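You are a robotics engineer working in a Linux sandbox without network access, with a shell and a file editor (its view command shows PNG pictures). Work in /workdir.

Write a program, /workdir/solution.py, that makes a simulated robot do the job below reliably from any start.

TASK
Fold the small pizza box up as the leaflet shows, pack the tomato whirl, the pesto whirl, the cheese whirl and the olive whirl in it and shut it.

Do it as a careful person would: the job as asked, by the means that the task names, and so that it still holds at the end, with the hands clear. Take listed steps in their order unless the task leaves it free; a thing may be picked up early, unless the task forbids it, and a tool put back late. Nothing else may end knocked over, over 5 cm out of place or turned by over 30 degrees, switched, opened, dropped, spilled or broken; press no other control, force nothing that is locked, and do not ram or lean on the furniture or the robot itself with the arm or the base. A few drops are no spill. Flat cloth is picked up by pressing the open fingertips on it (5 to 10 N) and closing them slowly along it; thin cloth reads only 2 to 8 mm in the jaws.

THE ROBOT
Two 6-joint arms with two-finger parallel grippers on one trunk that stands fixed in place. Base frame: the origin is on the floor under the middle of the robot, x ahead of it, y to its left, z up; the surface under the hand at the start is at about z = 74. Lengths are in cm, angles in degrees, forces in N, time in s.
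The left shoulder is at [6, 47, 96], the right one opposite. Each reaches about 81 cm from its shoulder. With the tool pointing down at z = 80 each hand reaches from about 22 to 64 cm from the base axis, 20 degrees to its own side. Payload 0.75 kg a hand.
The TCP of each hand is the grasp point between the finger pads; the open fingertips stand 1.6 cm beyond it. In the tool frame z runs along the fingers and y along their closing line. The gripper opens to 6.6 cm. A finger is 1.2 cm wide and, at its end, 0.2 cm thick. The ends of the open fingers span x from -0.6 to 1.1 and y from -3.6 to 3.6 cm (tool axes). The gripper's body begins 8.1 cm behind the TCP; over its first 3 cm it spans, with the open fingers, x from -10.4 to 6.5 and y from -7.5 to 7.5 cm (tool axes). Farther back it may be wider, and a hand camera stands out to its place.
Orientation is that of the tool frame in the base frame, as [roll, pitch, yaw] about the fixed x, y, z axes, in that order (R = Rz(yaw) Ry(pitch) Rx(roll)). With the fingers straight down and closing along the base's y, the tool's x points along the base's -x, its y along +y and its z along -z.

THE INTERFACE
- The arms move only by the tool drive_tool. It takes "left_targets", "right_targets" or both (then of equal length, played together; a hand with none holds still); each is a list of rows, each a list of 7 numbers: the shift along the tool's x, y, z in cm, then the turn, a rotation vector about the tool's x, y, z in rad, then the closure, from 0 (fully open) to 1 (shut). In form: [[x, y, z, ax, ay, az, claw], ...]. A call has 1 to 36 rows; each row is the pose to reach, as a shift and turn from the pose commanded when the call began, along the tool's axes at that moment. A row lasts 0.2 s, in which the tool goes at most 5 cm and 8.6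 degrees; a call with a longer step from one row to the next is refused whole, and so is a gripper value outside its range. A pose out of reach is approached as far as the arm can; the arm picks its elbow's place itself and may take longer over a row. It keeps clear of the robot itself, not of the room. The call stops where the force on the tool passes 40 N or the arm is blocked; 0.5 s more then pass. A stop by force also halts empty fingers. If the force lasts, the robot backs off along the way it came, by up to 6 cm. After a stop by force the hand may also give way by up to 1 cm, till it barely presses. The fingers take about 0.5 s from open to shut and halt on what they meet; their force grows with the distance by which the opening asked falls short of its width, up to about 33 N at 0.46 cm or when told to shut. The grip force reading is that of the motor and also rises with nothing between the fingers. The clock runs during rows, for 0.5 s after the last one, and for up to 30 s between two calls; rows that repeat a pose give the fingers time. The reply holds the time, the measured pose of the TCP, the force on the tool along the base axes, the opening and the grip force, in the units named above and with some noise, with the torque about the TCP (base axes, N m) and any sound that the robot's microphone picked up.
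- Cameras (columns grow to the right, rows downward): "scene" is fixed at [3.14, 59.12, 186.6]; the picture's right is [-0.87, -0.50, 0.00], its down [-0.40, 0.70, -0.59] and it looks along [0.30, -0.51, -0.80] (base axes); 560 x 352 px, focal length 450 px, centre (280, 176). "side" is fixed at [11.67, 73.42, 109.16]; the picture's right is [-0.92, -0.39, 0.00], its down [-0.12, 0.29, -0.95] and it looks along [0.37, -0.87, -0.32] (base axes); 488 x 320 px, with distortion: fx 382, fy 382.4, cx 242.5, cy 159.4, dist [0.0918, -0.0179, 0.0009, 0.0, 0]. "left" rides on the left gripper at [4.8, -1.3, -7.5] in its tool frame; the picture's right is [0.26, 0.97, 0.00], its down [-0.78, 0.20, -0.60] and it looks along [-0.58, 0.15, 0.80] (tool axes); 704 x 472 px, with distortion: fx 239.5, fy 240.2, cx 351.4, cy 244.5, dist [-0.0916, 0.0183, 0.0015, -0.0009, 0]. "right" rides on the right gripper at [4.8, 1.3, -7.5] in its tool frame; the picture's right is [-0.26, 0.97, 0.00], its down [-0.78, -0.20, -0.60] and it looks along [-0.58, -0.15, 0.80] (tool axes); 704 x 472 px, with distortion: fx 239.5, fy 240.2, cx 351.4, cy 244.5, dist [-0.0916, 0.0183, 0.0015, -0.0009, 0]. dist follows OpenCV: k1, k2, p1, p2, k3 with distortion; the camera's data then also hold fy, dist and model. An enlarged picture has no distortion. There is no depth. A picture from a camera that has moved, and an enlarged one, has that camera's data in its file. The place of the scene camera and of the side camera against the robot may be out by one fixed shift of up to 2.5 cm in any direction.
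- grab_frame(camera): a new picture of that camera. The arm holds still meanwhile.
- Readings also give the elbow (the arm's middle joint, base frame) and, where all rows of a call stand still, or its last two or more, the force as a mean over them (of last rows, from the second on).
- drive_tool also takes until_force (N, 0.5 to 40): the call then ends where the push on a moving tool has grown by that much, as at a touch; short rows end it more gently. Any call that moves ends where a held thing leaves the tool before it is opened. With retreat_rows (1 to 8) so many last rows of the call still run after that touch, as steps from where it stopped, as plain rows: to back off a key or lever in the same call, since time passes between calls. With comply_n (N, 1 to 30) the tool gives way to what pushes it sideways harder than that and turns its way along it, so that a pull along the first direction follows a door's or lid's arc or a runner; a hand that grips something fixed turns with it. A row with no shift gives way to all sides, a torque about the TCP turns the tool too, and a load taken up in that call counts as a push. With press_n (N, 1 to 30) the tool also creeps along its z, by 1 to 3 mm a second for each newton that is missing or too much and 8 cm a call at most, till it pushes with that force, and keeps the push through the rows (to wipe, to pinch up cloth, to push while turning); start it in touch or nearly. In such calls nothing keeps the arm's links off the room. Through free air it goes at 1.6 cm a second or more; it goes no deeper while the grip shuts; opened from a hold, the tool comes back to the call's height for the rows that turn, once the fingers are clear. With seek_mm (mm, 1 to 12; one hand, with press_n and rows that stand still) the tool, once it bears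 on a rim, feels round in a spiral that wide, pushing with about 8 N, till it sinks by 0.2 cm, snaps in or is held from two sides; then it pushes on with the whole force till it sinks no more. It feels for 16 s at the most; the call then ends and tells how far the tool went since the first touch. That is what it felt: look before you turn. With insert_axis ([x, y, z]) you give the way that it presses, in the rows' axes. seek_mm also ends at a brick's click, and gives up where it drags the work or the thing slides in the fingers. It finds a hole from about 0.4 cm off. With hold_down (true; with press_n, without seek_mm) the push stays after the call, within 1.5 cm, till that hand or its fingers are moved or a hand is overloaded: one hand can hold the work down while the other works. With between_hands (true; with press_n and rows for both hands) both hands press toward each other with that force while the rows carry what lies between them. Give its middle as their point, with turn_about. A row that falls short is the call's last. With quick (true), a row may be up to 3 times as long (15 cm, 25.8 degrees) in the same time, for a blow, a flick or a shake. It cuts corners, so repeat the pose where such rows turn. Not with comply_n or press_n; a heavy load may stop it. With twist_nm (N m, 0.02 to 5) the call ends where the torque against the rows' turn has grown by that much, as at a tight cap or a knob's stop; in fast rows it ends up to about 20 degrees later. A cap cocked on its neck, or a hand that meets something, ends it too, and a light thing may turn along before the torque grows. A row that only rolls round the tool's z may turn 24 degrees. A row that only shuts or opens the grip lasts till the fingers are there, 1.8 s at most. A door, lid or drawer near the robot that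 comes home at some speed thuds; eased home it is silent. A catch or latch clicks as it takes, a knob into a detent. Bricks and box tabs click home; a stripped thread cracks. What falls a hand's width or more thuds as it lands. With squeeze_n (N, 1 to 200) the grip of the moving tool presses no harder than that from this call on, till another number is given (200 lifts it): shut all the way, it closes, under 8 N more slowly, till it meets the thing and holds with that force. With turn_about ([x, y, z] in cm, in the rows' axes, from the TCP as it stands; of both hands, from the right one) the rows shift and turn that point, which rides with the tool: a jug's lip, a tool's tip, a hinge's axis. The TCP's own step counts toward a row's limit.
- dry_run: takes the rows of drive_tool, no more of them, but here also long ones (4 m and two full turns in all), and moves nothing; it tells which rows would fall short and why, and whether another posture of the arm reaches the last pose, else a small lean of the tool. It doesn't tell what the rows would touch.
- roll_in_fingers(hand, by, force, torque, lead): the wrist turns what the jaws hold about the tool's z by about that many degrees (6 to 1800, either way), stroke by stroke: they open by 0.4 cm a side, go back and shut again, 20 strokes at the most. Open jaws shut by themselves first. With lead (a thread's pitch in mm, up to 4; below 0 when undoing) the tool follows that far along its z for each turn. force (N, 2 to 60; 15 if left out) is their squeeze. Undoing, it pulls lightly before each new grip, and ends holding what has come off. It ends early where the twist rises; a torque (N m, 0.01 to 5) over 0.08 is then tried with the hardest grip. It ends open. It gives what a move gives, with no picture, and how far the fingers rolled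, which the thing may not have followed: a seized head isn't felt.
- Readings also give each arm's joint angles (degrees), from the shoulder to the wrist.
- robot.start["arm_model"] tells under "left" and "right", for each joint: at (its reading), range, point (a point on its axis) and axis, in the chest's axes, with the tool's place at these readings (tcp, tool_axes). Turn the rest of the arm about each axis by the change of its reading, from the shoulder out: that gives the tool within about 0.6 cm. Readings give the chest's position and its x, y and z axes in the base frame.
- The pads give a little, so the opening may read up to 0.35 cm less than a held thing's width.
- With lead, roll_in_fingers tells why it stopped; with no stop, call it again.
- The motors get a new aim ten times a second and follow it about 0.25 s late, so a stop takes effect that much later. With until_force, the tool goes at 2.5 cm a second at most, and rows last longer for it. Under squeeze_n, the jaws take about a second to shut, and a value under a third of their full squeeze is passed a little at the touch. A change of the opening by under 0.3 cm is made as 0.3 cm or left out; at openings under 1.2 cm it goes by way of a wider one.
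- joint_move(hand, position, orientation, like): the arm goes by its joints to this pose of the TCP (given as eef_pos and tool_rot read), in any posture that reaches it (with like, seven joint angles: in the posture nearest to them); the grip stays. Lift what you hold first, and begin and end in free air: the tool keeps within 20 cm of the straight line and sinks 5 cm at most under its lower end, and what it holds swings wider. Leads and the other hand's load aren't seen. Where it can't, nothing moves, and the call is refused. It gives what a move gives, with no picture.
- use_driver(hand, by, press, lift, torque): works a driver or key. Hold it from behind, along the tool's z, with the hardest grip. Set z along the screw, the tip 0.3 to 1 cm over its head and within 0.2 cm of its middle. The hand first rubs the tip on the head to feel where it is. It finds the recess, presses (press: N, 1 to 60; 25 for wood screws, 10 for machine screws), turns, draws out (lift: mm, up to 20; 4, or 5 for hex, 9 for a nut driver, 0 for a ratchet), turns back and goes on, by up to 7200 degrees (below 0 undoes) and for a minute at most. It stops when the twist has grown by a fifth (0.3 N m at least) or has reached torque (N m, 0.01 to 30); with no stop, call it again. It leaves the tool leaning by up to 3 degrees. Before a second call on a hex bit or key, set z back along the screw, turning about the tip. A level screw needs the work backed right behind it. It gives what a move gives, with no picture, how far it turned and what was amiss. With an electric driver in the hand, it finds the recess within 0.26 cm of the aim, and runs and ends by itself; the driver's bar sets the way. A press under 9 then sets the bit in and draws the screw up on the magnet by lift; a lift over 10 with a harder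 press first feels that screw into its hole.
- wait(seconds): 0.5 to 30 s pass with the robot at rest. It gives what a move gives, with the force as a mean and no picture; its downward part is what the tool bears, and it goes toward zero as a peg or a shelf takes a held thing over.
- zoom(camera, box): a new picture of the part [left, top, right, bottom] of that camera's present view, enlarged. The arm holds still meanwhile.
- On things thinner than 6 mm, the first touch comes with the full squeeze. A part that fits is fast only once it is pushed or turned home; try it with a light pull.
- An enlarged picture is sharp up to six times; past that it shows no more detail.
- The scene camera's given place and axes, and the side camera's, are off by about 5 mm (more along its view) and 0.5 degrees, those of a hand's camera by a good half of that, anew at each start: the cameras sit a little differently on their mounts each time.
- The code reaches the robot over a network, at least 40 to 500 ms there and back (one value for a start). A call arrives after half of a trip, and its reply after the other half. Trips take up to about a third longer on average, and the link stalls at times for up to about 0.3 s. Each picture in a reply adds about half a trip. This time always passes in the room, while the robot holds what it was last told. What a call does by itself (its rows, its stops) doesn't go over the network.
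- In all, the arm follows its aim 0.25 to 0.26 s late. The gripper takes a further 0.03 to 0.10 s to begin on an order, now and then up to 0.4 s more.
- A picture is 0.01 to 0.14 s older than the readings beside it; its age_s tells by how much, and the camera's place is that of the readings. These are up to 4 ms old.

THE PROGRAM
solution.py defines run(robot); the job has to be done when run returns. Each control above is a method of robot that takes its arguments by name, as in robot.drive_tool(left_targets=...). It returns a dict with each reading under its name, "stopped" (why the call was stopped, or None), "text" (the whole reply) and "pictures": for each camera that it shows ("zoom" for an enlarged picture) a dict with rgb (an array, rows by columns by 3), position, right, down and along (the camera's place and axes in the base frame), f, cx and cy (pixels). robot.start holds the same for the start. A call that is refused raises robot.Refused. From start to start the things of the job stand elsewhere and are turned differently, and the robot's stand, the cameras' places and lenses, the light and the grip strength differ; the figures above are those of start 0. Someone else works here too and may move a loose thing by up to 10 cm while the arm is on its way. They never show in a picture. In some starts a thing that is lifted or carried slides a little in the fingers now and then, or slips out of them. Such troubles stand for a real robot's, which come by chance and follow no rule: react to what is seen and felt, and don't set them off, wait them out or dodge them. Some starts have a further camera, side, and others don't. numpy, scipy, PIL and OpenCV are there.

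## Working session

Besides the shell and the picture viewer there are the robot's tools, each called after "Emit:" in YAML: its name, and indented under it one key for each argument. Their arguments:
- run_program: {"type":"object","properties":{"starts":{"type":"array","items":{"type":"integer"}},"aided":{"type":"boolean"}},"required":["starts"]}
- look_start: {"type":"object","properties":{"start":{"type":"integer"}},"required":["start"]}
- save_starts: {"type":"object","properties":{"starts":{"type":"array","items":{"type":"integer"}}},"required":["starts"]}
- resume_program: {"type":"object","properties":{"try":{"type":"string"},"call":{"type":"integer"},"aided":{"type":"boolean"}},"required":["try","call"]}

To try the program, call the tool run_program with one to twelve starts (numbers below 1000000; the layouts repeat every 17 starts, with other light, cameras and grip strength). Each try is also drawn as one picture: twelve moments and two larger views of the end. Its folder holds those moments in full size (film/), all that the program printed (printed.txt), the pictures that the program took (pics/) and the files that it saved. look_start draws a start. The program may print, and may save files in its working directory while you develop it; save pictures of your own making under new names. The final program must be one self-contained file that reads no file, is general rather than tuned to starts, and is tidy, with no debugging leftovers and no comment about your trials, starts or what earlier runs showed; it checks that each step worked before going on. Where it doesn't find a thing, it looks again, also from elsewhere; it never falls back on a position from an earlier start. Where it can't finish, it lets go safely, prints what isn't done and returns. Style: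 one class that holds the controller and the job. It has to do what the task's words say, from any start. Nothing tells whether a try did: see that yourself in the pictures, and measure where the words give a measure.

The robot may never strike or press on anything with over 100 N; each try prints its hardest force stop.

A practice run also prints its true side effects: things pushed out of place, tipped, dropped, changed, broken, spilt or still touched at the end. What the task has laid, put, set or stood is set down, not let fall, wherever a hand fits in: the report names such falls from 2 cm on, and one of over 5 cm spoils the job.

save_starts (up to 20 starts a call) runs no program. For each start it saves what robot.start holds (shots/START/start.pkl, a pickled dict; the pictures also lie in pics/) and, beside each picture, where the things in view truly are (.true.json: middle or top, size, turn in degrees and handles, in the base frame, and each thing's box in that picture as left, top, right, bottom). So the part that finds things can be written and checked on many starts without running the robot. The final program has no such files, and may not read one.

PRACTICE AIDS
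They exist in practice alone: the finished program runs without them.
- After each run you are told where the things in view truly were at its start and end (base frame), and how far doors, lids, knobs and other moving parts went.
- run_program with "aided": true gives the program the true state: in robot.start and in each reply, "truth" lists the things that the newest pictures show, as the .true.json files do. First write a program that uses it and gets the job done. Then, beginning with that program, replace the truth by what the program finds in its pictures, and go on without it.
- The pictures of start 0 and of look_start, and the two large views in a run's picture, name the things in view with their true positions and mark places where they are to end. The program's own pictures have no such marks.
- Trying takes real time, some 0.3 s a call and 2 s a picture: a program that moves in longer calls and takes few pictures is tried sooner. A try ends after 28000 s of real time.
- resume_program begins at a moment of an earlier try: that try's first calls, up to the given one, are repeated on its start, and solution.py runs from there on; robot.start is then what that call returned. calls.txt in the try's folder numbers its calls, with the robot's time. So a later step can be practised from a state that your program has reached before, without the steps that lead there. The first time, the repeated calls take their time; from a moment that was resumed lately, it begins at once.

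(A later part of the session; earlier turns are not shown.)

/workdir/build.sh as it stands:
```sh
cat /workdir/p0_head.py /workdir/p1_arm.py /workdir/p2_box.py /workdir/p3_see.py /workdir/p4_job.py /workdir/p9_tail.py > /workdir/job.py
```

```bash
cd /workdir && cat p0_head.py p1_arm.py p2_box.py
```

```text
"""Fold the small pizza box as its leaflet shows, pack the four whirls in it and shut it.

Lengths are in cm, angles in degrees and forces in N. The box frame has its origin under the
middle of the base, x toward the right side wall, y toward the lid and z up.
"""
import re
from types import SimpleNamespace

import cv2
import numpy as np
from scipy.spatial.transform import Rotation

HANDS = ("left", "right")
UP = np.array([0.0, 0.0, 1.0])
DOWN = np.diag([-1.0, 1.0, -1.0])

# The gripper and the arm.
OPEN = 6.6
TIP = np.array([0.3, 0.0, 1.6])
FINGER = np.array([[1.56, 1.37, -1.4], [0.99, -0.02, 1.6], [-0.01, -0.03, 1.6], [-1.04, 0.23, -1.4]])
JOINTS = [0, 1, 3, 4, 5, 6]
STICTION = np.array([0.16, 1.08, 0.5, 0.18, 0.28, 0.2])
WEIGHT, WEIGHT_BEHIND = 9.5, 18.4
STIFFNESS = np.array([230.0, 205.0, 300.0, 36.0, 108.0, 36.0])

# The blank: name, parent, a point of the crease, the way out from it, and the right half's outline.
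CARD = 0.3
SPINE = [
    ("base", None, (0, 0), (0, 1), [(8.15, -8.65), (8.15, 8.65)]),
    ("front", "base", (0, -8.65), (0, -1), [(8.3, -8.65), (8.3, -13.75)]),
    ("top", "front", (0, -13.75), (0, -1), [(7.9, -13.75), (7.9, -14.5)]),
    ("inner", "top", (0, -14.5), (0, -1),
     [(7.9, -14.5), (7.6, -19.5), (6.2, -19.5), (6.1, -19.8), (2.9, -19.8), (2.8, -19.5)]),
    ("back", "base", (0, 8.65), (0, 1), [(8.15, 8.65), (8.15, 13.75)]),
    ("lid", "back", (0, 13.75), (0, 1), [(7.7, 13.75), (7.7, 14.35), (7.7, 29.3), (7.7, 30.05)]),
    ("flap", "lid", (0, 30.05), (0, 1), [(7.15, 30.05), (6.05, 34.35)]),
]
PAIRS = [
    ("side", "base", (8.15, 0), (1, 0), [(8.15, -8.33), (13.25, -8.33), (13.25, 8.33), (8.15, 8.33)]),
    ("front ear", "side", (10.8, -8.33), (0, -1),
     [(8.44, -8.33), (13.1, -8.33), (13.1, -12.4), (12.1, -14.35), (8.44, -14.35)]),
    ("back ear", "side", (10.8, 8.33), (0, 1),
     [(8.44, 8.33), (13.1, 8.33), (13.1, 12.15), (12.1, 14.15), (8.44, 14.15)]),
    ("wing", "lid", (7.7, 22), (1, 0),
     [(7.7, 14.35), (8.7, 14.6), (9.6, 15.35), (10.8, 16.8), (12, 19.1), (12, 27.75), (7.7, 29.3)]),
]
SLOT = [(2.65, -8.33), (6.35, -8.33), (6.35, -7.87), (2.65, -7.87)]
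SIDES = {"right": 1, "left": -1}

# What is estimated: each arm's joint offsets, the box's place and turn, and the angle of each crease.
OFFSETS = {"left": slice(0, 6), "right": slice(6, 12)}
PLACE, TURN, FOLDS = slice(12, 15), slice(15, 18), slice(18, 33)


class Stuck(Exception):
    """A step could not be done."""


class PizzaBoxJob:
    def __init__(self, robot):
        self.robot = robot
        self.reading = robot.start
        self.random = np.random.default_rng(0)
        self.state = np.zeros(FOLDS.stop)
        self.state[PLACE] = 40, 10, 74
        self.spread = np.diag(np.r_[[1.5, 1.5, 1.5, 2.5, 3, 3.5] * 2, 30, 30, 0.3, 0.1, 0.1, 90, [0.2] * 15] ** 2)
        self.build_blank()
        self.arms = {hand: self.build_arm(hand) for hand in HANDS}
        for hand in HANDS:
            self.resume(hand)

    # ------------------------------------------------------------------ geometry

    @staticmethod
    def rot(axis, degrees=1.0):
        return cv2.Rodrigues(np.radians(np.asarray(axis, float) * degrees))[0]

    @staticmethod
    def rotvec(matrix):
        return Rotation.from_matrix(matrix).as_rotvec(degrees=True)

    @staticmethod
    def unit(vector):
        return vector / (np.linalg.norm(vector, axis=-1, keepdims=True) + 1e-9)

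    @staticmethod
    def wrap(degrees):
        return (degrees + 180) % 360 - 180

    def pointing(self, yaw, lean=0.0, toward=0.0):
        """Fingers down and turned by yaw, then leant so that the tips point toward an azimuth."""
        return self.rot(self.rot(UP, toward) @ [0, -1, 0], lean) @ self.rot(UP, yaw) @ DOWN

    # ------------------------------------------------------------------ the arms

    def build_arm(self, hand):
        model = self.reading["arm_model"][hand]
        chest, axes = np.array(self.reading["chest position"]), np.array(self.reading["chest axes"])
        return SimpleNamespace(
            zero=np.array(model["at"])[JOINTS],
            limits=np.array(model["range"])[JOINTS].T,
            points=np.array(model["point"])[JOINTS] @ axes + chest,
            axes=self.unit(np.array(model["axis"])[JOINTS] @ axes),
            tcp=np.array(model["tcp"]) @ axes + chest,
            frame=Rotation.from_matrix((np.array(model["tool_axes"]) @ axes).T).as_matrix(),
            gap=OPEN, mount=np.zeros(6), cast=None)

    def joints(self, hand):
        return np.array(self.reading[hand + "_joint angles"], float)[JOINTS]

    def forward(self, hand, joints):
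        """The fingertips' middle, the tool's axes, and each joint's point and axis."""
        arm = self.arms[hand]
        turn, shift, points, axes = np.eye(3), np.zeros(3), [], []
        for point, axis, angle in zip(arm.points, arm.axes, joints - arm.zero):
            points.append(turn @ point + shift)
            axes.append(turn @ axis)
            turn = turn @ self.rot(axis, angle)
            shift = points[-1] - turn @ point
        frame = turn @ arm.frame
        return turn @ arm.tcp + shift + frame @ TIP, frame, np.array(points), np.array(axes)

    def inverse(self, hand, tip, frame, seed, margin=0.0):
        """The joint readings at which the hand truly has this pose, and by how much they miss it."""
        low, high = self.arms[hand].limits
        offsets, joints = self.state[OFFSETS[hand]], np.array(seed, float)
        for _ in range(40):
            at, axes_now, points, axes = self.forward(hand, joints + offsets)
            error = np.r_[tip - at, 0.35 * self.rotvec(frame @ axes_now.T)]
            if np.abs(error).max() < 2e-3:
                break
            slope = np.c_[np.radians(np.cross(axes, at - points)), 0.35 * axes].T
            step = slope.T @ np.linalg.solve(slope @ slope.T + 1e-4 * np.eye(6), error)
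            joints = np.clip(joints + step * min(1, 17 / np.abs(step).max()), low + margin, high - margin)
        return joints, np.linalg.norm(error)

    def posture(self, hand, goal):
        """Joint angles for a pose, found afresh, and by how much they miss it."""
        arm = self.arms[hand]
        seed = np.array([0.0, 20, 70, 0, 85, 0])
        bearing = [np.degrees(np.arctan2(*(point - arm.points[0])[1::-1]))
                   for point in (self.forward(hand, seed)[0], goal.tip - 20 * goal.frame[:, 2])]
        seed[0] = np.sign(arm.axes[0, 2]) * self.wrap(bearing[1] - bearing[0])
        return min((self.inverse(hand, goal.tip, goal.frame, seed + [0, 0, 0, 0, 0, roll], 3) for roll in (0, 110, -110)),
                   key=lambda found: round(found[1], 1))

    def strain(self, hand, goals):
        """How awkward a path is: the worst miss, and else how near the wrist comes to the end of its roll."""
        joints, worst = self.posture(hand, goals[0])[0], 0
        for goal in goals:
            joints, miss = self.inverse(hand, goal.tip, goal.frame, joints, 3)
            worst = max(worst, 100 * miss + abs(joints[5]))
        return worst

    def pose(self, hand):
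        """Where the fingertips' middle and the tool's axes truly are."""
        return self.forward(hand, self.joints(hand) + self.state[OFFSETS[hand]])[:2]

    def opening(self, hand):
        return self.reading[hand + "_opening"]

    @staticmethod
    def goal(tip=None, frame=None, gap=None, push=(0, 0, 0), finger=0.0, rest=0):
        """A pose and opening to reach, the force to exert there at this place along the jaws, and rows to stay."""
        return SimpleNamespace(tip=tip, frame=frame, gap=gap, push=np.array(push, float), finger=finger, rest=rest)

    def lead(self, hand, joints, wrench=np.zeros(6)):
        """How far the soft joints must be told ahead to bear the hand and exert this force and torque."""
        tip, frame, points, axes = self.forward(hand, joints + self.state[OFFSETS[hand]])
        wrench = wrench + WEIGHT * np.r_[UP, np.cross(UP, WEIGHT_BEHIND * frame[:, 2])]
        return np.degrees(np.c_[np.cross(axes, tip - points), axes] @ wrench / 100 / STIFFNESS)

    def resume(self, hand):
        """Take up an arm that has been told to stay where it is."""
        arm = self.arms[hand]
        arm.aim, arm.sense, arm.load, arm.gain = self.joints(hand), np.zeros(6), np.zeros(6), 0.8
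        tip, frame = self.forward(hand, arm.aim + 0.75 * self.lead(hand, arm.aim))[:2]
        arm.sent = tip - frame @ TIP, frame

    def plan(self, hand, goals, step, turn, hold):
        """Rows of joint angles, with the lead that the soft and sticky joints need to get there."""
        arm = self.arms[hand]
        offsets = self.state[OFFSETS[hand]]
        joints, sense, load, gap = arm.aim, arm.sense, arm.load, arm.gap
        tip, frame = self.forward(hand, joints + offsets)[:2]
        rows, before = [], joints + self.lead(hand, joints, load)
        for goal in goals:
            end_tip = tip if goal.tip is None else np.array(goal.tip, float)
            end_frame = frame if goal.frame is None else goal.frame
            end_gap = gap if goal.gap is None else goal.gap
            swing = self.rotvec(end_frame @ frame.T)
            end_load = np.r_[goal.push, np.cross(end_frame[:, 1] * goal.finger, goal.push)]
            count = int(np.ceil(max(1, np.linalg.norm(end_tip - tip) / step, np.linalg.norm(swing) / turn,
                                    np.linalg.norm(end_load[:3] - load[:3]) / 5)))
            for part in np.arange(1, count + 1) / count:
                at = tip + part * (end_tip - tip)
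                wrench = load + part * (end_load - load)
                reached, miss = self.inverse(hand, at, self.rot(swing, part) @ frame, joints)
                if miss > 0.5:
                    raise Stuck(f"the {hand} hand can't reach {np.round(at, 1)}")
                lead = self.lead(hand, reached, wrench)
                sense = np.clip(sense + (reached + lead - before) / 0.15, -1, 1)
                joints, before = reached, reached + lead
                rows.append(SimpleNamespace(aim=joints, sense=sense, load=wrench, gap=gap + part * (end_gap - gap),
                                            joints=before + STICTION * sense))
            rows += rows[-1:] * goal.rest
            tip, frame, gap, load = end_tip, end_frame, end_gap, end_load
        return rows + rows[-1:] * hold

    def steps(self, hand, rows):
        """The tool poses to command for these rows, none too far from the one before."""
        queue, (last_tcp, last_frame) = [], self.arms[hand].sent
        for row in rows:
            tip, frame = self.forward(hand, row.joints)[:2]
            shift, swing = tip - frame @ TIP - last_tcp, self.rotvec(frame @ last_frame.T)
            count = int(np.ceil(max(1, np.linalg.norm(shift) / 4.8, np.linalg.norm(swing) / 8.3)))
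            for part in np.arange(1, count + 1) / count:
                queue.append((last_tcp + part * shift, self.rot(swing, part) @ last_frame, row))
            last_tcp, last_frame = queue[-1][:2]
        return queue

    def move(self, hand, *goals, step=2.5, turn=6.0, hold=0, carrying=False, **options):
        """Go through the goals. False if the hand was stopped on the way or lost what it was carrying."""
        arm = self.arms[hand]
        queue = self.steps(hand, self.plan(hand, goals, step, turn, hold))
        while queue:
            chunk, (origin, axes) = queue[:36], arm.sent
            rows = [np.r_[(tcp - origin) @ axes, np.radians(self.rotvec(axes.T @ frame)),
                          np.clip(1 - row.gap / OPEN, 0, 1)].tolist() for tcp, frame, row in chunk]
            self.reading = self.robot.drive_tool(**{hand + "_targets": rows}, **options)
            stopped = self.reading["stopped"]
            number = re.search(r"row (\d+)", stopped or "")
            done = min(int(number.group(1)), len(chunk)) if number else len(chunk)
            (tcp, frame, row), queue = chunk[done - 1], queue[done:]
            arm.sent, arm.aim, arm.sense, arm.load, arm.gap = (tcp, frame), row.aim, row.sense, row.load, row.gap
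            if stopped:
                self.resume(hand)
                if carrying or "left the tool" not in stopped:
                    return False
                queue = self.steps(hand, [row] + [entry[2] for entry in queue])
        return "out of reach" not in self.reading["text"]

    def settle(self, hand, tip, frame=None, gap=None, within=0.2, **options):
        """Reach a pose in free air exactly, and learn what pose the arm was truly told."""
        arm, goals = self.arms[hand], []
        if frame is not None:
            change = self.posture(hand, self.goal(tip, frame))[0] - arm.aim
            start, count = self.pose(hand)[0], int(abs(change[5]) / 60)
            for part in np.arange(1, count + 1) / (count + 1):
                midway = self.forward(hand, arm.aim + part * change + self.state[OFFSETS[hand]])[1]
                goals.append(self.goal(start + part * (tip - start), midway))
        for _ in range(3):
            if not self.move(hand, *goals, self.goal(tip, frame, gap), turn=8, **options):
                return False
            goals = []
            (aimed, aimed_frame), (now, now_frame) = (self.forward(hand, q)[:2] for q in (arm.aim, self.joints(hand)))
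            miss, arm.aim = np.linalg.norm(now - aimed), self.joints(hand)
            if miss > 3:
                return False
            tcp, sent = arm.sent
            turned = self.rot(self.rotvec(now_frame @ aimed_frame.T), arm.gain) @ sent
            arm.sent, arm.gain = (tcp + (sent - turned) @ TIP + arm.gain * (now - aimed), turned), max(0.7 * arm.gain, 0.4)
            if miss < within:
                break
        return True
    # ------------------------------------------------------------------ the box

    def build_blank(self):
        """The panels, a map of which one covers each spot of the flat blank, and points along their edges."""
        panels = [(name, parent, crease, out, np.array(half + [(-x, y) for x, y in half[::-1]], float))
                  for name, parent, crease, out, half in SPINE]
        for side, sign in SIDES.items():
            flip = np.array([sign, 1.0])
            panels += [(f"{side} {name}", f"{side} side" if parent == "side" else parent, flip * crease, flip * out,
                        flip * outline) for name, parent, crease, out, outline in PAIRS]
        self.index = {panel[0]: i for i, panel in enumerate(panels)}
        self.parent = [self.index.get(panel[1], -1) for panel in panels]
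        self.crease = np.array([[*panel[2], CARD / 2] for panel in panels])
        self.outward = np.array([[*panel[3], 0.0] for panel in panels])
        self.hinge = np.cross(self.outward, UP)
        self.carried = np.zeros((len(panels), len(panels)), bool)
        self.sheet = np.full((1200, 600), -1, np.int16)
        for i, panel in enumerate(panels):
            cv2.fillPoly(self.sheet, [np.round((panel[4] + [15, 22]) * 320).astype(np.int32)], i, shift=4)
            if i:
                self.carried[i] = self.carried[self.parent[i]]
                self.carried[i, i] = True
        loops = [(i, panel[4], 1) for i, panel in enumerate(panels)]
        loops += [(0, np.array(SLOT) * [sign, 1], -1) for sign in SIDES.values()]
        rows = []
        for i, corners, solid in loops:
            following = np.roll(corners, -1, 0)
            way = solid * np.sign(np.sum(corners[:, 0] * following[:, 1] - corners[:, 1] * following[:, 0]))
            for start, end in zip(corners, following):
                length, along = np.linalg.norm(end - start), self.unit(end - start)
                out, count = way * np.array([along[1], -along[0]]), round(length / 0.7)
                for k in range(count):
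                    point = start + (k + 0.5) / count * (end - start)
                    other = self.panel_at(point + 0.08 * out)
                    fold = -1 if other < 0 else other if self.parent[other] == i else i if self.parent[i] == other else -1
                    rows.append([i, fold, *point, 0, *along, 0, *out, 0, length / count])
        rows = np.array(rows)
        self.rim = SimpleNamespace(panel=rows[:, 0].astype(int), fold=rows[:, 1].astype(int), point=rows[:, 2:5],
                                   along=rows[:, 5:8], out=rows[:, 8:11], length=rows[:, 11])

    def panel_at(self, flat):
        cell = np.clip(np.round((flat[..., :2] + [15, 22]) * 20), 0, [599, 1199]).astype(int)
        return self.sheet[cell[..., 1], cell[..., 0]]

    def panel_frames(self, state):
        """The turn and shift that take each panel from the flat blank to its place in the room."""
        roll, pitch, yaw = state[TURN]
        turns, shifts = [self.rot([roll, pitch, 0]) @ self.rot(UP, yaw)], [state[PLACE]]
        for i, angle in list(enumerate(state[FOLDS]))[1:]:
            parent = self.parent[i]
            turns.append(turns[parent] @ self.rot(self.hinge[i], angle))
            shifts.append(shifts[parent] + (turns[parent] - turns[i]) @ self.crease[i])
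        return np.array(turns), np.array(shifts)

    @property
    def yaw(self):
        return self.state[TURN][2]

    def way(self, x, y, z=0.0):
        """A direction of the box frame in the room."""
        return self.rot(UP, self.yaw) @ [x, y, z]

    def spot(self, x, y, z=0.0):
        """A point of the box frame in the room."""
        return self.state[PLACE] + self.way(x, y, z)

    def placed(self, name, flat, angles=()):
        """Where a point of a panel is, and how the panel is turned, were these creases at these angles."""
        state = self.state.copy()
        for crease, angle in dict(angles).items():
            state[FOLDS.start + self.index[crease]] = angle
        turns, shifts = self.panel_frames(state)
        turn = turns[self.index[name]]
        return turn @ [*flat, CARD / 2] + shifts[self.index[name]], turn

    def angle(self, *names):
        return sum(self.state[FOLDS][self.index[name]] for name in names)

    def expect(self, name, angle, doubt):
        """Forget what was seen of a crease."""
        i = FOLDS.start + self.index[name]
        self.state[i] = angle
        self.spread[i], self.spread[:, i] = 0, 0
        self.spread[i, i] = doubt ** 2

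    def disturb(self, shift=1.0, turn=4.0, folds=0.7):
        """Allow for the box having been touched."""
        self.spread += np.diag(np.r_[np.zeros(12), shift, shift, 0, 0, 0, turn, 0, [folds] * 14] ** 2)
```

```bash
cd /workdir && cat p3_see.py p4_job.py p9_tail.py dev.py solution.py
```

```text
    # ------------------------------------------------------------------ seeing

    def take(self, hand):
        """A new picture of a hand's camera."""
        return self.prepare(hand, self.robot.grab_frame(camera=hand)["pictures"][hand])

    def prepare(self, hand, picture):
        """A picture's colours and its camera's place on the tool."""
        joints = self.joints(hand)
        tip, frame = self.forward(hand, joints)[:2]
        axes = Rotation.from_matrix(np.array([picture[key] for key in ("right", "down", "along")]).T).as_matrix()
        logs = np.log(cv2.GaussianBlur(picture["rgb"].astype(np.float32), (0, 0), 0.7) + 6)
        view = SimpleNamespace(
            hand=hand, joints=joints, rgb=picture["rgb"], gap=self.opening(hand), size=np.array(logs.shape[1::-1]),
            seat=(np.array(picture["position"]) - tip) @ frame + TIP, sight=frame.T @ axes,
            focal=np.array([picture["f"], picture.get("fy") or picture["f"]]),
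            centre=np.array([picture["cx"], picture["cy"]], float),
            lens=np.zeros(5) if picture.get("dist") is None else np.array(picture["dist"], float),
            light=logs.mean(2), warm=logs[..., 0] - logs[..., 2])
        arm = self.arms[hand]
        if arm.cast is None:
            arm.cast = np.clip(np.median(view.warm[-60:, np.r_[:90, -90:0]]), -0.15, 0.15)
        view.warm -= arm.cast
        view.card = np.clip((view.warm - np.interp(view.light, np.log([190, 230]), [0.12, 0.03])) / 0.1, 0, 1)
        view.free = 1 - cv2.dilate(self.dark_parts(view) | self.own_fingers(view), np.ones((7, 7)))
        view.layers = np.dstack([view.light, view.warm, view.card, view.free]).astype(np.float32)
        return view

    @staticmethod
    def dark_parts(view):
        """Broad, dark and colourless patches: the arms and the tray."""
        dark = ((np.abs(cv2.blur(view.warm, (3, 3))) < 0.17) & (view.light < np.log(95))).astype(np.uint8)
        dark = cv2.morphologyEx(dark, cv2.MORPH_OPEN, np.ones((3, 3)))
        dark = cv2.morphologyEx(dark, cv2.MORPH_CLOSE, np.ones((5, 5)))
        count, patches = cv2.connectedComponents(dark)
        broad = np.zeros(count, np.uint8)
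        broad[np.unique(patches[cv2.morphologyEx(dark, cv2.MORPH_OPEN, np.ones((15, 15))) > 0])] = 1
        return broad[patches]

    def own_fingers(self, view):
        mask = np.zeros(view.light.shape, np.uint8)
        camera = self.on_tool(view, self.arms[view.hand].mount)
        for sign in (1, -1):
            outer, first, second, inner = self.project(view, camera, (FINGER + [0, view.gap / 2, 0]) * [1, sign, 1])
            wedge = [first + 700 * self.unit(outer - first), first, second, second + 700 * self.unit(inner - second)]
            cv2.fillConvexPoly(mask, np.round(wedge).astype(np.int32), 1)
        return mask

    def on_tool(self, view, mount):
        return view.seat + mount[:3], self.rot(mount[3:]) @ view.sight

    def camera(self, view, state):
        """Where the camera truly was, its axes, and the points and axes of the joints that carried it."""
        tip, frame, points, axes = self.forward(view.hand, view.joints + state[OFFSETS[view.hand]])
        seat, sight = self.on_tool(view, self.arms[view.hand].mount)
        return tip + frame @ (seat - TIP), frame @ sight, points, axes

    @staticmethod
    def project(view, camera, points):
        local = (points - camera[0]) @ camera[1]
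        depth = np.maximum(local[..., 2], 0.05)
        x, y = local[..., 0] / depth, local[..., 1] / depth
        k1, k2, p1, p2, k3 = view.lens
        r = np.minimum(x * x + y * y, 6)
        bent = [x * k + 2 * p1 * x * y + p2 * (r + 2 * x * x), y * k + p1 * (r + 2 * y * y) + 2 * p2 * x * y]
        return np.stack(bent, -1) * view.focal + view.centre

    @staticmethod
    def sample(layer, pixels):
        pixels = np.clip(pixels, -9, 9999).astype(np.float32)
        return cv2.remap(layer, pixels[..., 0], pixels[..., 1], cv2.INTER_LINEAR)

    def find_mount(self, view):
        """How the camera sits on the hand, from the outlines of the two open fingers."""
        points, tangents = [], []
        for sign in (1, -1):
            corners = (FINGER + [0, view.gap / 2, 0]) * [1, sign, 1]
            for start, end, count in zip(corners, corners[1:], (10, 4, 10)):
                points += [start + (k + 1) / (count + 1) * (end - start) for k in range(count)]
                tangents += [sign * (end - start)] * count
        points, tangents = np.array(points), np.array(tangents)
        grey, doubt, best = np.exp(view.light), np.array([0.35, 0.35, 0.45, 0.3, 0.3, 0.3]), (-1, None)
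        for attempt in range(8):
            mount = self.random.normal(0, doubt) * (attempt > 0)
            for reach in (20, 14, 8, 5, 3, 2):
                pixels = self.project(view, self.on_tool(view, mount), points)
                along = self.unit(self.project(view, self.on_tool(view, mount), points + 0.01 * tangents) - pixels)
                normal, steps = along[:, ::-1] * [-1, 1], np.arange(-reach, reach + 0.1, 0.25)
                profile = self.sample(grey, pixels[:, None] + steps[:, None] * normal[:, None])
                rise = (profile[:, 4:] - profile[:, :-4]) / (profile[:, :-4] + 20)
                miss, strength = steps[2:-2][rise.argmax(1)], np.clip(rise.max(1) / 0.15, 0, 1)
                slope = np.array([((self.project(view, self.on_tool(view, mount + 0.01 * unit), points) - pixels)
                                   * normal).sum(1) * 100 for unit in np.eye(6)]).T
                step = np.zeros(6)
                for _ in range(4):
                    weight = strength / (1 + ((slope @ step - miss) / (0.3 * reach)) ** 2)
                    step = np.linalg.solve(slope.T @ (slope * weight[:, None]) + np.diag(doubt ** -2),
                                           slope.T @ (weight * miss) - mount / doubt ** 2)
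                mount = mount + step
            best = max(best, (weight.mean(), mount), key=lambda fit: fit[0])
        return best

    def edges(self, view, state, panels, reach):
        """Where these panels' edges should show, and how much like an edge the picture is across each."""
        rim, camera = self.rim, self.camera(view, state)
        turns, shifts = self.panel_frames(state)
        eye = np.einsum("pij,pi->pj", turns, camera[0] - shifts)
        face = CARD * (eye[:, 2] > CARD / 2)
        fold = np.where(rim.fold >= 0, state[FOLDS][rim.fold], 0)
        i = np.flatnonzero(panels[rim.panel] & ((rim.fold < 0) | (fold > 25)))
        own = rim.panel[i]
        inset = face[own] / 2 * np.tan(np.radians(np.clip(fold[i], 0, 130)) / 2)
        flat = rim.point[i] + face[own, None] * UP - inset[:, None] * rim.out[i]
        points = np.einsum("nij,nj->ni", turns[own], flat) + shifts[own]
        pixels = self.project(view, camera, points)
        local = (points[None] - shifts[:, None]) @ turns - eye[:, None]
        part = (face - eye[:, 2])[:, None] / (local[..., 2] + 1e-9)
        hidden = self.panel_at(eye[:, None] + part[..., None] * local) == np.arange(len(turns))[:, None]
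        hidden &= (part > 0) & ((1 - part) * np.linalg.norm(points - camera[0], axis=1) > 0.25)
        shown = ~hidden.any(0) & ((pixels > 4) & (pixels < view.size - 5)).all(1)
        if shown.sum() < 2:
            return None
        i, own, points, pixels = i[shown], own[shown], points[shown], pixels[shown]
        moves = np.stack([self.project(view, camera, points + 0.01 * unit) - pixels for unit in np.eye(3)], 2) * 100
        along = np.einsum("nij,njk,nk->ni", moves, turns[own], rim.along[i]) * rim.length[i, None]
        normal = self.unit(along)[:, ::-1] * [1, -1]
        slope = np.einsum("ni,nij->nj", normal, moves)
        outward = np.sign(np.einsum("nj,njk,nk->n", slope, turns[own], rim.out[i]))[:, None]
        normal, slope, steps = normal * outward, slope * outward, np.arange(-reach - 3, reach + 4)
        line = pixels[:, None] + steps[:, None] * normal[:, None]
        profile = sum(self.sample(view.layers, line + k * along[:, None]) for k in (-0.3, 0, 0.3)) / 3
        change = np.linalg.norm(profile[:, 2:, :2] - profile[:, :-2, :2], axis=2) / 0.1
        middle = change[:, 2:-2]
        peak = np.clip(middle / (np.maximum(change[:, 1:-3], change[:, 3:-1]) + 1e-6), 0, 1) ** 4
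        free = np.minimum(profile[:, :-6, 3], profile[:, 6:, 3]) > 0.99
        like = middle ** 2 / (1 + middle ** 2) * peak * (0.1 + 0.9 * profile[:, :-6, 2]) * free
        return SimpleNamespace(own=own, points=points, pixels=pixels, slope=slope, like=like, steps=steps[3:-3],
                               weight=np.clip(np.linalg.norm(along, axis=1) / 10, 0, 1), free=free[:, reach],
                               crease=rim.fold[i] >= 0, camera=camera, turns=turns, shifts=shifts)

    def agreement(self, view, state, panels, blur=1.5):
        """The evidence for these panels being there, and how much of their edges is in view."""
        edges = self.edges(view, state, panels, int(2 * blur) + 1)
        if edges is None:
            return 0.0, 0.0
        found = (edges.like * np.exp(-0.5 * (edges.steps / blur) ** 2)).max(1)
        weight = edges.weight * edges.free * np.where(edges.crease, 0.3, 1)
        return (weight * (found - 0.3)).sum(), weight.sum()

    def refine(self, view, state, panels, blurs):
        """Pull the model's edges onto the picture's, against what was known before."""
        prior = information = np.linalg.inv(self.spread)
        for blur in blurs:
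            edges = self.edges(view, state, panels, int(2.5 * blur) + 1)
            if edges is None:
                break
            odds = edges.like * np.exp(-0.5 * (edges.steps / blur) ** 2)
            total = odds.sum(1) + 1e-9
            miss = odds @ edges.steps / total
            scatter = odds @ edges.steps ** 2 / total - miss ** 2
            weight = 0.3 * edges.weight * total / (total + 0.3) / (scatter + 0.15 * blur ** 2 + 1)

            def swing(pivots, axes):
                arms = np.cross(edges.points[:, None] - pivots, edges.slope[:, None])
                return np.radians((arms * axes).sum(2))

            creases = np.einsum("pij,pj->pi", edges.turns, self.crease) + edges.shifts
            hinges = np.einsum("pij,pj->pi", edges.turns, self.hinge)
            slope = np.zeros((len(miss), len(state)))
            slope[:, OFFSETS[view.hand]] = -swing(*edges.camera[2:])
            slope[:, PLACE] = edges.slope
            slope[:, TURN] = swing(state[PLACE], np.eye(3))
            slope[:, FOLDS] = swing(creases, hinges) * self.carried[edges.own]
            step = np.zeros(len(state))
            for _ in range(3):
                robust = weight / (1 + ((slope @ step - miss) / (blur + 0.5)) ** 2)
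                information = slope.T @ (slope * robust[:, None]) + prior
                step = np.linalg.solve(information, slope.T @ (robust * miss) + prior @ (self.state - state))
            state = state + step
        return state, information

    def surprise(self, state):
        change = state - self.state
        return change @ np.linalg.solve(self.spread, change)

    def fit(self, view, starts=()):
        """Update the estimate from a picture. False if the box isn't found where it is expected."""
        doubts = np.sqrt(np.diag(self.spread)[FOLDS])
        loose = doubts > 6
        firm = ~self.carried[:, loose].any(1)
        everything = np.ones(len(loose), bool)
        if not len(starts):
            root = np.linalg.cholesky(self.spread)
            starts = [self.state + root @ self.random.normal(0, 1.2, len(root)) * (k > 0) for k in range(10)]
        fits = []
        for k, start in enumerate(starts):
            start = np.r_[start[:FOLDS.start], self.state[FOLDS]]
            state = self.refine(view, start, firm, (16, 12, 9, 6, 4, 3, 2))[0]
            evidence, amount = self.agreement(view, state, firm)
            fits.append((evidence - 0.3 * self.surprise(state), state))
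            if k >= 1 and max(fit[0] for fit in fits) > max(0.45 * amount, 25):
                break
        state = max(fits, key=lambda fit: fit[0])[1]
        for _ in range(2 if loose.sum() > 1 else 1):
            for i in np.flatnonzero(loose):
                later = loose & self.carried[:, i] & (np.arange(len(loose)) != i)
                panels = self.carried[:, i] & ~self.carried[:, later].any(1)
                mean = self.state[FOLDS][i]
                angles = np.arange(-40 if i in self.ears else 0, min(mean + 4 * doubts[i], 180), 2.5)
                scores = []
                for angle in angles:
                    state[FOLDS.start + i] = angle
                    odd = np.log1p(((angle - mean) / doubts[i]) ** 2)
                    scores.append(self.agreement(view, state, panels, 2.5)[0] - 0.5 * odd)
                state[FOLDS.start + i] = angles[np.argmax(scores)]
        state, information = self.refine(view, state, everything, (3, 2.5, 2, 1.5, 1.2))
        evidence, amount = self.agreement(view, state, everything)
        self.last_fit = state, evidence, amount, self.surprise(state)
        if evidence < max(8, 0.15 * amount):
            return False
        self.state, self.spread = state, np.linalg.inv(information)
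        return True

    @property
    def ears(self):
        return [i for name, i in self.index.items() if name.endswith("ear")]

    def candidates(self, view, reach, swing):
        """Likely places of the box around the expected one, by the card's colour in and around its outline."""
        upright = np.r_[self.state[:12], 0, 0, self.state[PLACE][2], 0, 0, 0, self.state[FOLDS]]
        turns, shifts = self.panel_frames(upright)
        rim, pick = self.rim, np.flatnonzero(self.rim.fold < 0)[::3]
        points, signs = [], []
        for offset in (-1.2, 1.2):
            flat, own = rim.point[pick] + offset * rim.out[pick], rim.panel[pick]
            placed = np.einsum("nij,nj->ni", turns[own], flat) + shifts[own]
            keep = (self.panel_at(flat) < 0) & (placed[:, 2] < shifts[0][2] + 1) if offset > 0 else own >= 0
            points.append(placed[keep])
            signs.append(np.full(keep.sum(), -np.sign(offset) / max(keep.sum(), 1)))
        points, signs = np.vstack(points), np.concatenate(signs)
        card = view.card * np.clip((0.95 - view.warm) / 0.15, 0, 1)
        layer = cv2.GaussianBlur(((2 * card - 1) * view.free).astype(np.float32), (0, 0), 3)
        grid = np.arange(-reach, reach + 0.1, 1.5)
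        places = np.stack(np.meshgrid(grid, grid, [0.0]), -1).reshape(-1, 3) + [*self.state[PLACE][:2], 0]
        camera, found = self.camera(view, self.state), []
        for yaw in self.yaw + np.arange(-swing, swing + 0.1, 6):
            pixels = self.project(view, camera, points @ self.rot(UP, yaw).T + places[:, None])
            scores = self.sample(layer, pixels) @ signs
            found.append((scores.max(), *places[scores.argmax(), :2], yaw))
        starts = []
< truncated lines 252-276 >
...-------------------------- handling

    def facing(self, hand):
        """The tool's yaw at which the jaws close across the box and the camera faces its front or lid."""
        return self.yaw + (90 if hand == "left" else -90)

    def hover(self, hand, place, **options):
        """Bring the hand over a pose that depends on the box, look, and correct till it is there."""
        for _ in range(4):
            goal = place()
            if not self.settle(hand, goal.tip, goal.frame, goal.gap, within=0.6, **options):
                raise Stuck(f"the {hand} hand is blocked")
            if not self.look(hand):
                raise Stuck("the box isn't to be seen")
            if np.linalg.norm(place().tip - self.pose(hand)[0]) < 1.5:
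                return

    def drag(self, hand, xy, yaw, at=(0, 0), force=10):
        for _ in range(4):
            self.hover(hand, lambda: self.goal(self.spot(*at, 8), self.pointing(self.facing(hand)), OPEN))
            shift, turn = np.r_[xy - self.state[PLACE][:2], 0], self.wrap(yaw - self.yaw)
            if np.linalg.norm(shift) < 1.2 and abs(turn) < 4:
                return
            frame = self.pointing(self.facing(hand))
            self.settle(hand, self.spot(*at, 1.2), frame)
            start = self.spot(*at, CARD)
            self.move(hand, self.goal(start), self.goal(push=-force * UP), step=0.5)
            self.state[PLACE] += shift
            self.state[TURN.stop - 1] += turn
            self.move(hand, self.goal(self.spot(*at, CARD), self.pointing(self.facing(hand)), push=-force * UP), step=0.7, turn=3)
            self.note('drag', hand)
            self.move(hand, self.goal(), self.goal(self.spot(*at, 8)))
            self.disturb(0.5 + 0.2 * np.linalg.norm(shift), 3 + 0.3 * abs(turn))

    def note(self, *a):
        pass

    def jaws(self, job, inside, roll, width, height=CARD, press=0.0, gap=None, rest=0):
        """The hand astride a crease: one fingertip this far inside it, and rolled about that tip."""
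        inward = -self.way(*self.outward[self.index[job.panel]])
        toward = np.degrees(np.arctan2(inward[1], inward[0]))
        across = -inward * np.cos(np.radians(roll)) + UP * np.sin(np.radians(roll))
        tip = self.spot(*job.at, height) + inside * inward + width / 2 * across
        return self.goal(tip, self.pointing(toward + 90 * job.outer, -roll, toward), width if gap is None else gap,
                         -press * UP, -job.outer * width / 2 * (roll > -4), rest)

    def span(self, job, inside, angle, roll):
        """The opening at which the outer finger touches the panel."""
        angle, roll, radius = np.radians(angle), np.radians(roll), np.linspace(0, job.width, 60)
        x = -radius * np.cos(angle) - CARD / 2 * np.sin(angle) - inside
        z = radius * np.sin(angle) - CARD / 2 * (1 + np.cos(angle))
        across, up = z * np.sin(roll) - x * np.cos(roll), x * np.sin(roll) + z * np.cos(roll)
        return across[up >= 0].max() if (up >= 0).any() else across[-1]

    def prise(self, job, most, press=14):
        """Raise a flat or low panel: pinch its edge against a fingertip on its neighbour and roll the hand."""
        hand, angle = job.hand, np.radians(self.angle(job.panel))
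        edge, rise = job.width * np.cos(angle), max(job.width * np.sin(angle) - CARD / 2, 0)
        inside, flat = OPEN - edge, rise < 0.8
        approach, first, height = (-7, -3, 0.8) if flat else (0, 0, 0.6)
        above = self.jaws(job, inside - 0.7, approach, OPEN, height + 1)
        self.settle(hand, above.tip, above.frame)
        held = self.move(hand, self.jaws(job, inside - 0.7, approach, OPEN, height, 3 * flat, rest=1),
                         self.jaws(job, inside + 0.1 * flat, approach, OPEN, height, flat),
                         self.jaws(job, inside, first, OPEN, press=1, rest=1),
                         self.jaws(job, inside, first, OPEN, press=press), step=0.4, turn=2)
        self.note('down', hand, job)
        held = held and self.move(hand, self.jaws(job, inside, first, OPEN, press=press, gap=0), hold=3, squeeze_n=8)
        self.note('shut', hand, job)
        width, reached, roll = self.opening(hand), 0, first
        inside, reach = inside - (OPEN - width) / 2, width - edge
        self.arms[hand].gap = width - 0.5
        for rolls in np.linspace(first, most, 7)[1:].reshape(3, 2) if held and reach > 0.5 else ():
            goals = []
            for roll in rolls:
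                along = min(rise + reach * np.sin(np.radians(roll)), job.width)
                width = np.sqrt(job.width ** 2 - along ** 2) + reach * np.cos(np.radians(roll))
                goals.append(self.jaws(job, inside, roll, width, press=press, gap=width - 0.5))
            reached = roll + np.degrees(np.arcsin(along / job.width))
            held = self.move(hand, *goals, turn=3, carrying=True)
            self.note('roll', hand, job)
            if not held or self.opening(hand) < width - 0.4:
                break
        self.move(hand, self.jaws(job, inside, 0.8 * roll, min(self.opening(hand) + 1, OPEN), press=2),
                  self.jaws(job, inside, 5, OPEN, 0.6), self.jaws(job, inside, 0, OPEN, 7), squeeze_n=200)
        return reached

    def bend(self, job, target, most=40, press=9, hold=0):
        """Fold a steep panel over: one fingertip holds its neighbour down while the other closes on it."""
        hand, angle = job.hand, self.angle(job.panel)
        inside = min(OPEN - job.width * np.cos(np.radians(angle)) - 0.7, job.width + 0.3)
        above = self.jaws(job, inside, 0, OPEN, 1.5)
        self.settle(hand, above.tip, above.frame)
        self.move(hand, self.jaws(job, inside, 0, OPEN, press=1, rest=2), self.jaws(job, inside, 0, OPEN, press=press), step=0.5)
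        self.note('down', hand, job)
        goals = []
        for bent in np.linspace(angle, target, 16):
            roll = np.clip(0.8 * (bent - max(angle, 65)), 0, most)
            goals.append(self.jaws(job, inside, roll, self.span(job, inside, bent, roll), press=press))
        for k in range(0, 16, 8):
            self.move(hand, *goals[k:k + 8], turn=4, hold=1, squeeze_n=20)
            self.note('bend', hand, job)
        if hold:
            self.robot.wait(seconds=hold)
            self.move(hand, self.goal(push=-press * UP)); self.note('held', hand, job)
        self.move(hand, *goals[::-3], self.jaws(job, inside, 0, OPEN, press=1), self.jaws(job, inside, 0, OPEN, 7))

    def fold(self, job, rest, target, **k):
        """Crease a panel that lies beside a flat one, in stages, till it stays at about this angle."""
        for _ in range(8):
            self.hover(job.hand, lambda: self.jaws(job, 1.5, 0, OPEN, 9))
            angle = self.angle(job.panel)
            if angle >= rest:
                return
            if angle < 45:
                reached = self.prise(job, 36 if angle < 12 else 48)
            else:
                reached = min(target, 135 if angle < 60 else 180)
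                self.bend(job, reached, **k)
            self.expect(job.panel, (max(0.6 * reached - 8, angle) + angle) / 2, 15)
            self.disturb()
        raise Stuck(f"the {job.panel} doesn't stay up")

    def pin(self, hand, at, yaw, lean=0, toward=0, press=12):
        """Hold the blank down with the open fingertips."""
        def frame():
            return self.pointing(self.yaw + yaw, lean, self.yaw + toward)
        self.hover(hand, lambda: self.goal(self.spot(*at, 10), frame(), OPEN))
        self.settle(hand, self.spot(*at, 1.5), frame())
        self.move(hand, self.goal(self.spot(*at, CARD), push=-UP, rest=2), self.goal(push=-press * UP), step=0.5)
        self.note('pin', hand)

    def fork(self, side, end, flip, angle, gap, lift=0.0):
        """The jaws round an ear from above, with the ear at this angle."""
        sign, name = SIDES[side], f"{side} {'back' if end > 0 else 'front'} ear"
        point, turn = self.placed(name, (sign * (10.6 + lift), end * 12.6), {name: angle})
        along, across = -sign * turn[:, 0], flip * turn[:, 2]
        return self.goal(point, np.c_[np.cross(across, along), across, along], gap)

    def fold_ear(self, hand, side, end, target=146):
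        name = f"{side} {'back' if end > 0 else 'front'} ear"
        flip = min((1, -1), key=lambda flip: self.strain(hand, [self.fork(side, end, flip, angle, 0) for angle in (0, 50, 100, 150)]))
        self.hover(hand, lambda: self.fork(side, end, flip, self.angle(name), OPEN, 8))
        first = self.angle(name)
        goal = self.fork(side, end, flip, first, 3, 4)
        self.settle(hand, goal.tip, goal.frame, goal.gap)
        self.move(hand, self.fork(side, end, flip, first, 3), self.fork(side, end, flip, first, 0.6), step=1, hold=3)
        self.note('fork', hand)
        goals = [self.fork(side, end, flip, angle, 0.6) for angle in np.linspace(first, target, 18)]
        for k in range(0, 18, 3):
            self.move(hand, *goals[k:k + 3], hold=1)
            self.note('ear', hand)
        rest = 0.6 * (target - 12)
        self.move(hand, *[self.fork(side, end, flip, angle, 0.6) for angle in np.linspace(target, rest, 8)],
                  self.fork(side, end, flip, rest, 2.5), self.goal(rest=2), self.fork(side, end, flip, rest, 2.5, 8))
        self.expect(name, rest, 20)
        self.disturb(0.3, 1, 3)

def run(robot):
    PizzaBoxJob(robot).run()
import os,sys,pickle,time,traceback
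os.environ.setdefault('OPENBLAS_NUM_THREADS','1')
from job import *
np.set_printoptions(suppress=True,precision=2,linewidth=220)
NM={'front wall':'front','wall top':'top','inner wall':'inner','back wall':'back','lid flap':'flap','right lid wing':'right wing','left lid wing':'left wing'}
def short(n): return ''.join(w[0] for w in n.split()) if ' ' in n else n[:2]
class Link:
    def __init__(s,r,n=0): s.r=r; s.start=r.start; s.n=n; s.T={}; s.fresh={}; s.note(r.start); s.Refused=r.Refused
    def note(s,o):
        s.fresh={}
        for t in o.get('truth',[]):
            n=t['name'].replace('small pizza box','').strip(); s.fresh[NM.get(n,n) or 'box']=t
        s.T.update(s.fresh)
    def __getattr__(s,k):
        f=getattr(s.r,k)
        def g(**a):
            o=f(**a); s.n+=1; s.note(o)
            ex=[l[:170] for l in o['text'].split('\n') if not l.startswith(('left_','right_','time_s','chest','left joints','right joints','stops so far'))]
            if ex and k=='drive_tool': print('   !!',s.n,[e[:110] for e in ex])
            return o
        return g
class Dev(PizzaBoxJob):
    def __init__(s,robot,state=None):
        if not isinstance(robot,Off): sys.stdout=open('log.txt','w',buffering=1)
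        if state:
            s.__dict__.update(pickle.load(open(state if state[0]=='/' else '/workdir/runs/'+state,'rb'))); s.robot=Link(robot,s.calls); s.robot.T={**s.T,**s.robot.T}; s.build_blank()
            for a in s.arms.values(): a.gain=getattr(a,'gain',.9)
        else: super().__init__(Link(robot))
        s.dump=True
    def save(s,name):
        s.calls=s.robot.n; s.T=s.robot.T; s.reading={k:v for k,v in s.reading.items() if k!='pictures'}
        pickle.dump({k:v for k,v in s.__dict__.items() if k not in('robot','sheet')},open(name+'.pkl','wb')); print('SAVED',name,'at call',s.calls)
    def tr(s,fresh=False):
        T=s.robot.fresh if fresh else s.robot.T; b=T.get('box')
        return (f"{b['centre'][0]},{b['centre'][1]},{b['yaw']%360:.0f} {b['tilt'] or ''} " if b else '')+' '.join(f"{short(n)}={t['now']:.0f}" for n,t in T.items() if 'now' in t and abs(t['now'])>1.5 and n in s.robot.fresh)
    def draw(s,view,state):
        im=view.rgb.copy(); e=s.edges(view,state,np.ones(15,bool),3)
        if e:
            for uv,l,f in zip(e.pixels,e.like.max(1),e.free):
                if f: cv2.circle(im,tuple(np.round(uv*8).astype(int)),10,(0,255,0) if l>.35 else (255,0,0),-1,cv2.LINE_AA,3)
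        return im
    def fit(s,view,starts=()):
        pri=(s.state.copy(),s.spread.copy()); t=time.time(); ok=super().fit(view,starts); st,ev,am,su=s.last_fit; T=s.robot.fresh
        b=s.robot.T.get('box'); e=f"({st[12]-b['centre'][0]:.1f},{st[13]-b['centre'][1]:.1f},{s.wrap(st[17]-b['yaw']):.0f})" if b else ''
        sd=np.sqrt(np.diag(s.spread))
        a=' '.join(f"{short(n)}={st[18+i]:.0f}"+(f"/{T[n]['now']:.0f}" if n in T else '')+(f"~{sd[18+i]:.0f}" if sd[18+i]>4 else '') for n,i in s.index.items() if i and(pri[1][18+i,18+i]>36 or(n in T and abs(T[n]['now']-st[18+i])>4)))
        print(f" {s.robot.n} look {view.hand[0]} {'ok' if ok else 'FAIL'} {ev:.0f}/{am:.0f} s{su:.0f} box {st[12]:.1f},{st[13]:.1f},{st[17]:.0f} err{e} {a}")
        if s.dump:
            cv2.imwrite(f'v{s.robot.n:03d}.jpg',s.draw(view,st)[:,:,::-1])
            pickle.dump((pri,starts,{k:v for k,v in s.reading.items() if k!='pictures'},view.hand,{h:a.mount for h,a in s.arms.items()},T),open(f'v{s.robot.n:03d}.pk','wb'))
        return ok
    def snap(s,name,p=None,r=10,cam='side'):
        if not hasattr(s,'cams'): s.cams={}
        if cam not in s.cams: s.cams[cam]={k:v for k,v in s.robot.grab_frame(camera=cam)['pictures'][cam].items()}
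        c=s.cams[cam]; d=(s.spot(0,0,3) if p is None else p)-c['position']; z=d@c['along']; u=c['cx']+c['f']*(d@c['right'])/z; v=c['cy']+c['f']*(d@c['down'])/z; w=c['f']*r/z; H,W=c['rgb'].shape[:2]
        o=s.robot.zoom(camera=cam,box=[int(x) for x in np.clip([u-1.5*w,v-w,u+1.5*w,v+w],0,[W,H,W,H])]); cv2.imwrite(name+'.png',o['pictures']['zoom']['rgb'][:,:,::-1])
def guard(f):
    def run(robot):
        try: f(robot)
        except Exception as e: print(''.join(l for l in traceback.format_exc().splitlines(True) if '^^' not in l and '~~' not in l)[-700:])
    return run
class Off:
    offline=1; Refused=Exception
    def __init__(s,n):
        import json
        s.start=pickle.load(open(f'/workdir/shots/{n}/start.pkl','rb')); s.start['truth']=[t for c in s.start['pictures'] for t in json.load(open(f'/workdir/shots/{n}/pics/000_{c}.true.json'))['things']]
def note(s,tag,h,job=None):
    tip,R=s.pose(h); a=s.arms[h]; aim=s.forward(h,a.aim+s.state[OFFSETS[h]])[0]; w=s.opening(h); B=s.rot(UP,s.yaw)
    print(f"   {s.robot.n} {tag} {h[0]} at {(tip-s.state[PLACE])@B} err {(tip-aim)@B} w {w}/{a.gap:.1f} gf {s.reading[h+'_grip_force']:.0f} F {np.round(s.reading[h+'_force']).astype(int)} | {s.tr()}")
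Dev.note=note
import sys
sys.path.insert(0,'/workdir')
from dev import *
@guard
def run(robot):
    d=Dev(robot); d.find_box()
    d.hover('left',lambda:d.goal(d.spot(0,0,16),d.pointing(d.facing('left')+45,15,-45)))
    d.drag('left',(39,16),180); d.save('drag')
    for side,k in SIDES.items():
        job=SimpleNamespace(hand='left',panel=side+' side',at=(8.15*k,-2),outer=-k,width=5.1)
        d.fold(job,78,152,hold=20*(k<0))
    d.save('sides')
    d.pin('right',(0,22),180)
    d.save('pin')
    for side in SIDES:
        d.fold_ear('left',side,-1,152)
    d.hover('left',lambda:d.goal(d.spot(0,-10,12),d.pointing(d.facing('left')),OPEN))
    d.save('ears'); d.snap('ears',r=14)
```

```bash
cd /workdir && sed -i 's/inside, flat = OPEN - edge, rise < 0.8/inside, flat = OPEN - edge, float(rise < 0.8)/' p4_job.py && sh build.sh && tail -28 p3_see.py && cat lg && cat mont.py
```

```text
            pixels = self.project(view, camera, points @ self.rot(UP, yaw).T + places[:, None])
            scores = self.sample(layer, pixels) @ signs
            found.append((scores.max(), *places[scores.argmax(), :2], yaw))
        starts = []
        for _, x, y, yaw in sorted(found, reverse=True)[:8]:
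            starts.append(self.state.copy())
            starts[-1][[PLACE.start, PLACE.start + 1, TURN.stop - 1]] = x, y, yaw
        return starts

    def look(self, hand):
        """Look at the box from where the hand is; if it has been moved, search for it."""
        view = self.take(hand)
        self.spread[OFFSETS[hand], OFFSETS[hand]] += np.diag([0.1, 0.1, 0.15, 0.3, 0.3, 0.2]) ** 2
        self.disturb(0.05, 0.2, 0.1)
        if self.fit(view):
            return True
        self.disturb(8, 20)
        return self.fit(view, self.candidates(view, 12, 36))

    def find_box(self):
        """Calibrate both cameras and find the flat blank."""
        views = [self.prepare(hand, self.reading["pictures"][hand]) for hand in HANDS]
        for view in views:
            self.arms[view.hand].mount = self.find_mount(view)[1]
        self.state[TURN] = 0, 0, 180
        view = self.prepare("left", self.reading["pictures"]["left"])
        return self.fit(view, self.candidates(view, 27, 177))

#!/bin/sh
# show the log of the latest (or n-th last) run
d=$(ls -d /workdir/runs/*/ | tail -${1:-1} | head -1); echo $d; cut -c1-${2:-200} $d/log.txt
import sys,cv2,glob,numpy as np
d=sorted(glob.glob('/workdir/runs/*'))[-1] if sys.argv[1]=='-' else glob.glob('/workdir/runs/'+sys.argv[1]+'*')[0]
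fs=[f for p in sys.argv[4:] for f in sorted(glob.glob(d+'/'+p))]
n=int(sys.argv[2]);w=int(sys.argv[3]);h=int(w*.65);ims=[]
for f in fs:
    im=cv2.resize(cv2.imread(f),(w,h),interpolation=cv2.INTER_AREA); cv2.putText(im,f.split('/')[-1][:-4],(4,14),0,.5,(0,255,255),1); ims.append(im)
ims+=[ims[0]*0]*(-len(ims)%n)
cv2.imwrite('/workdir/pics/m.png',np.vstack([np.hstack(ims[i:i+n]) for i in range(0,len(ims),n)])); print(d,len(fs))
```

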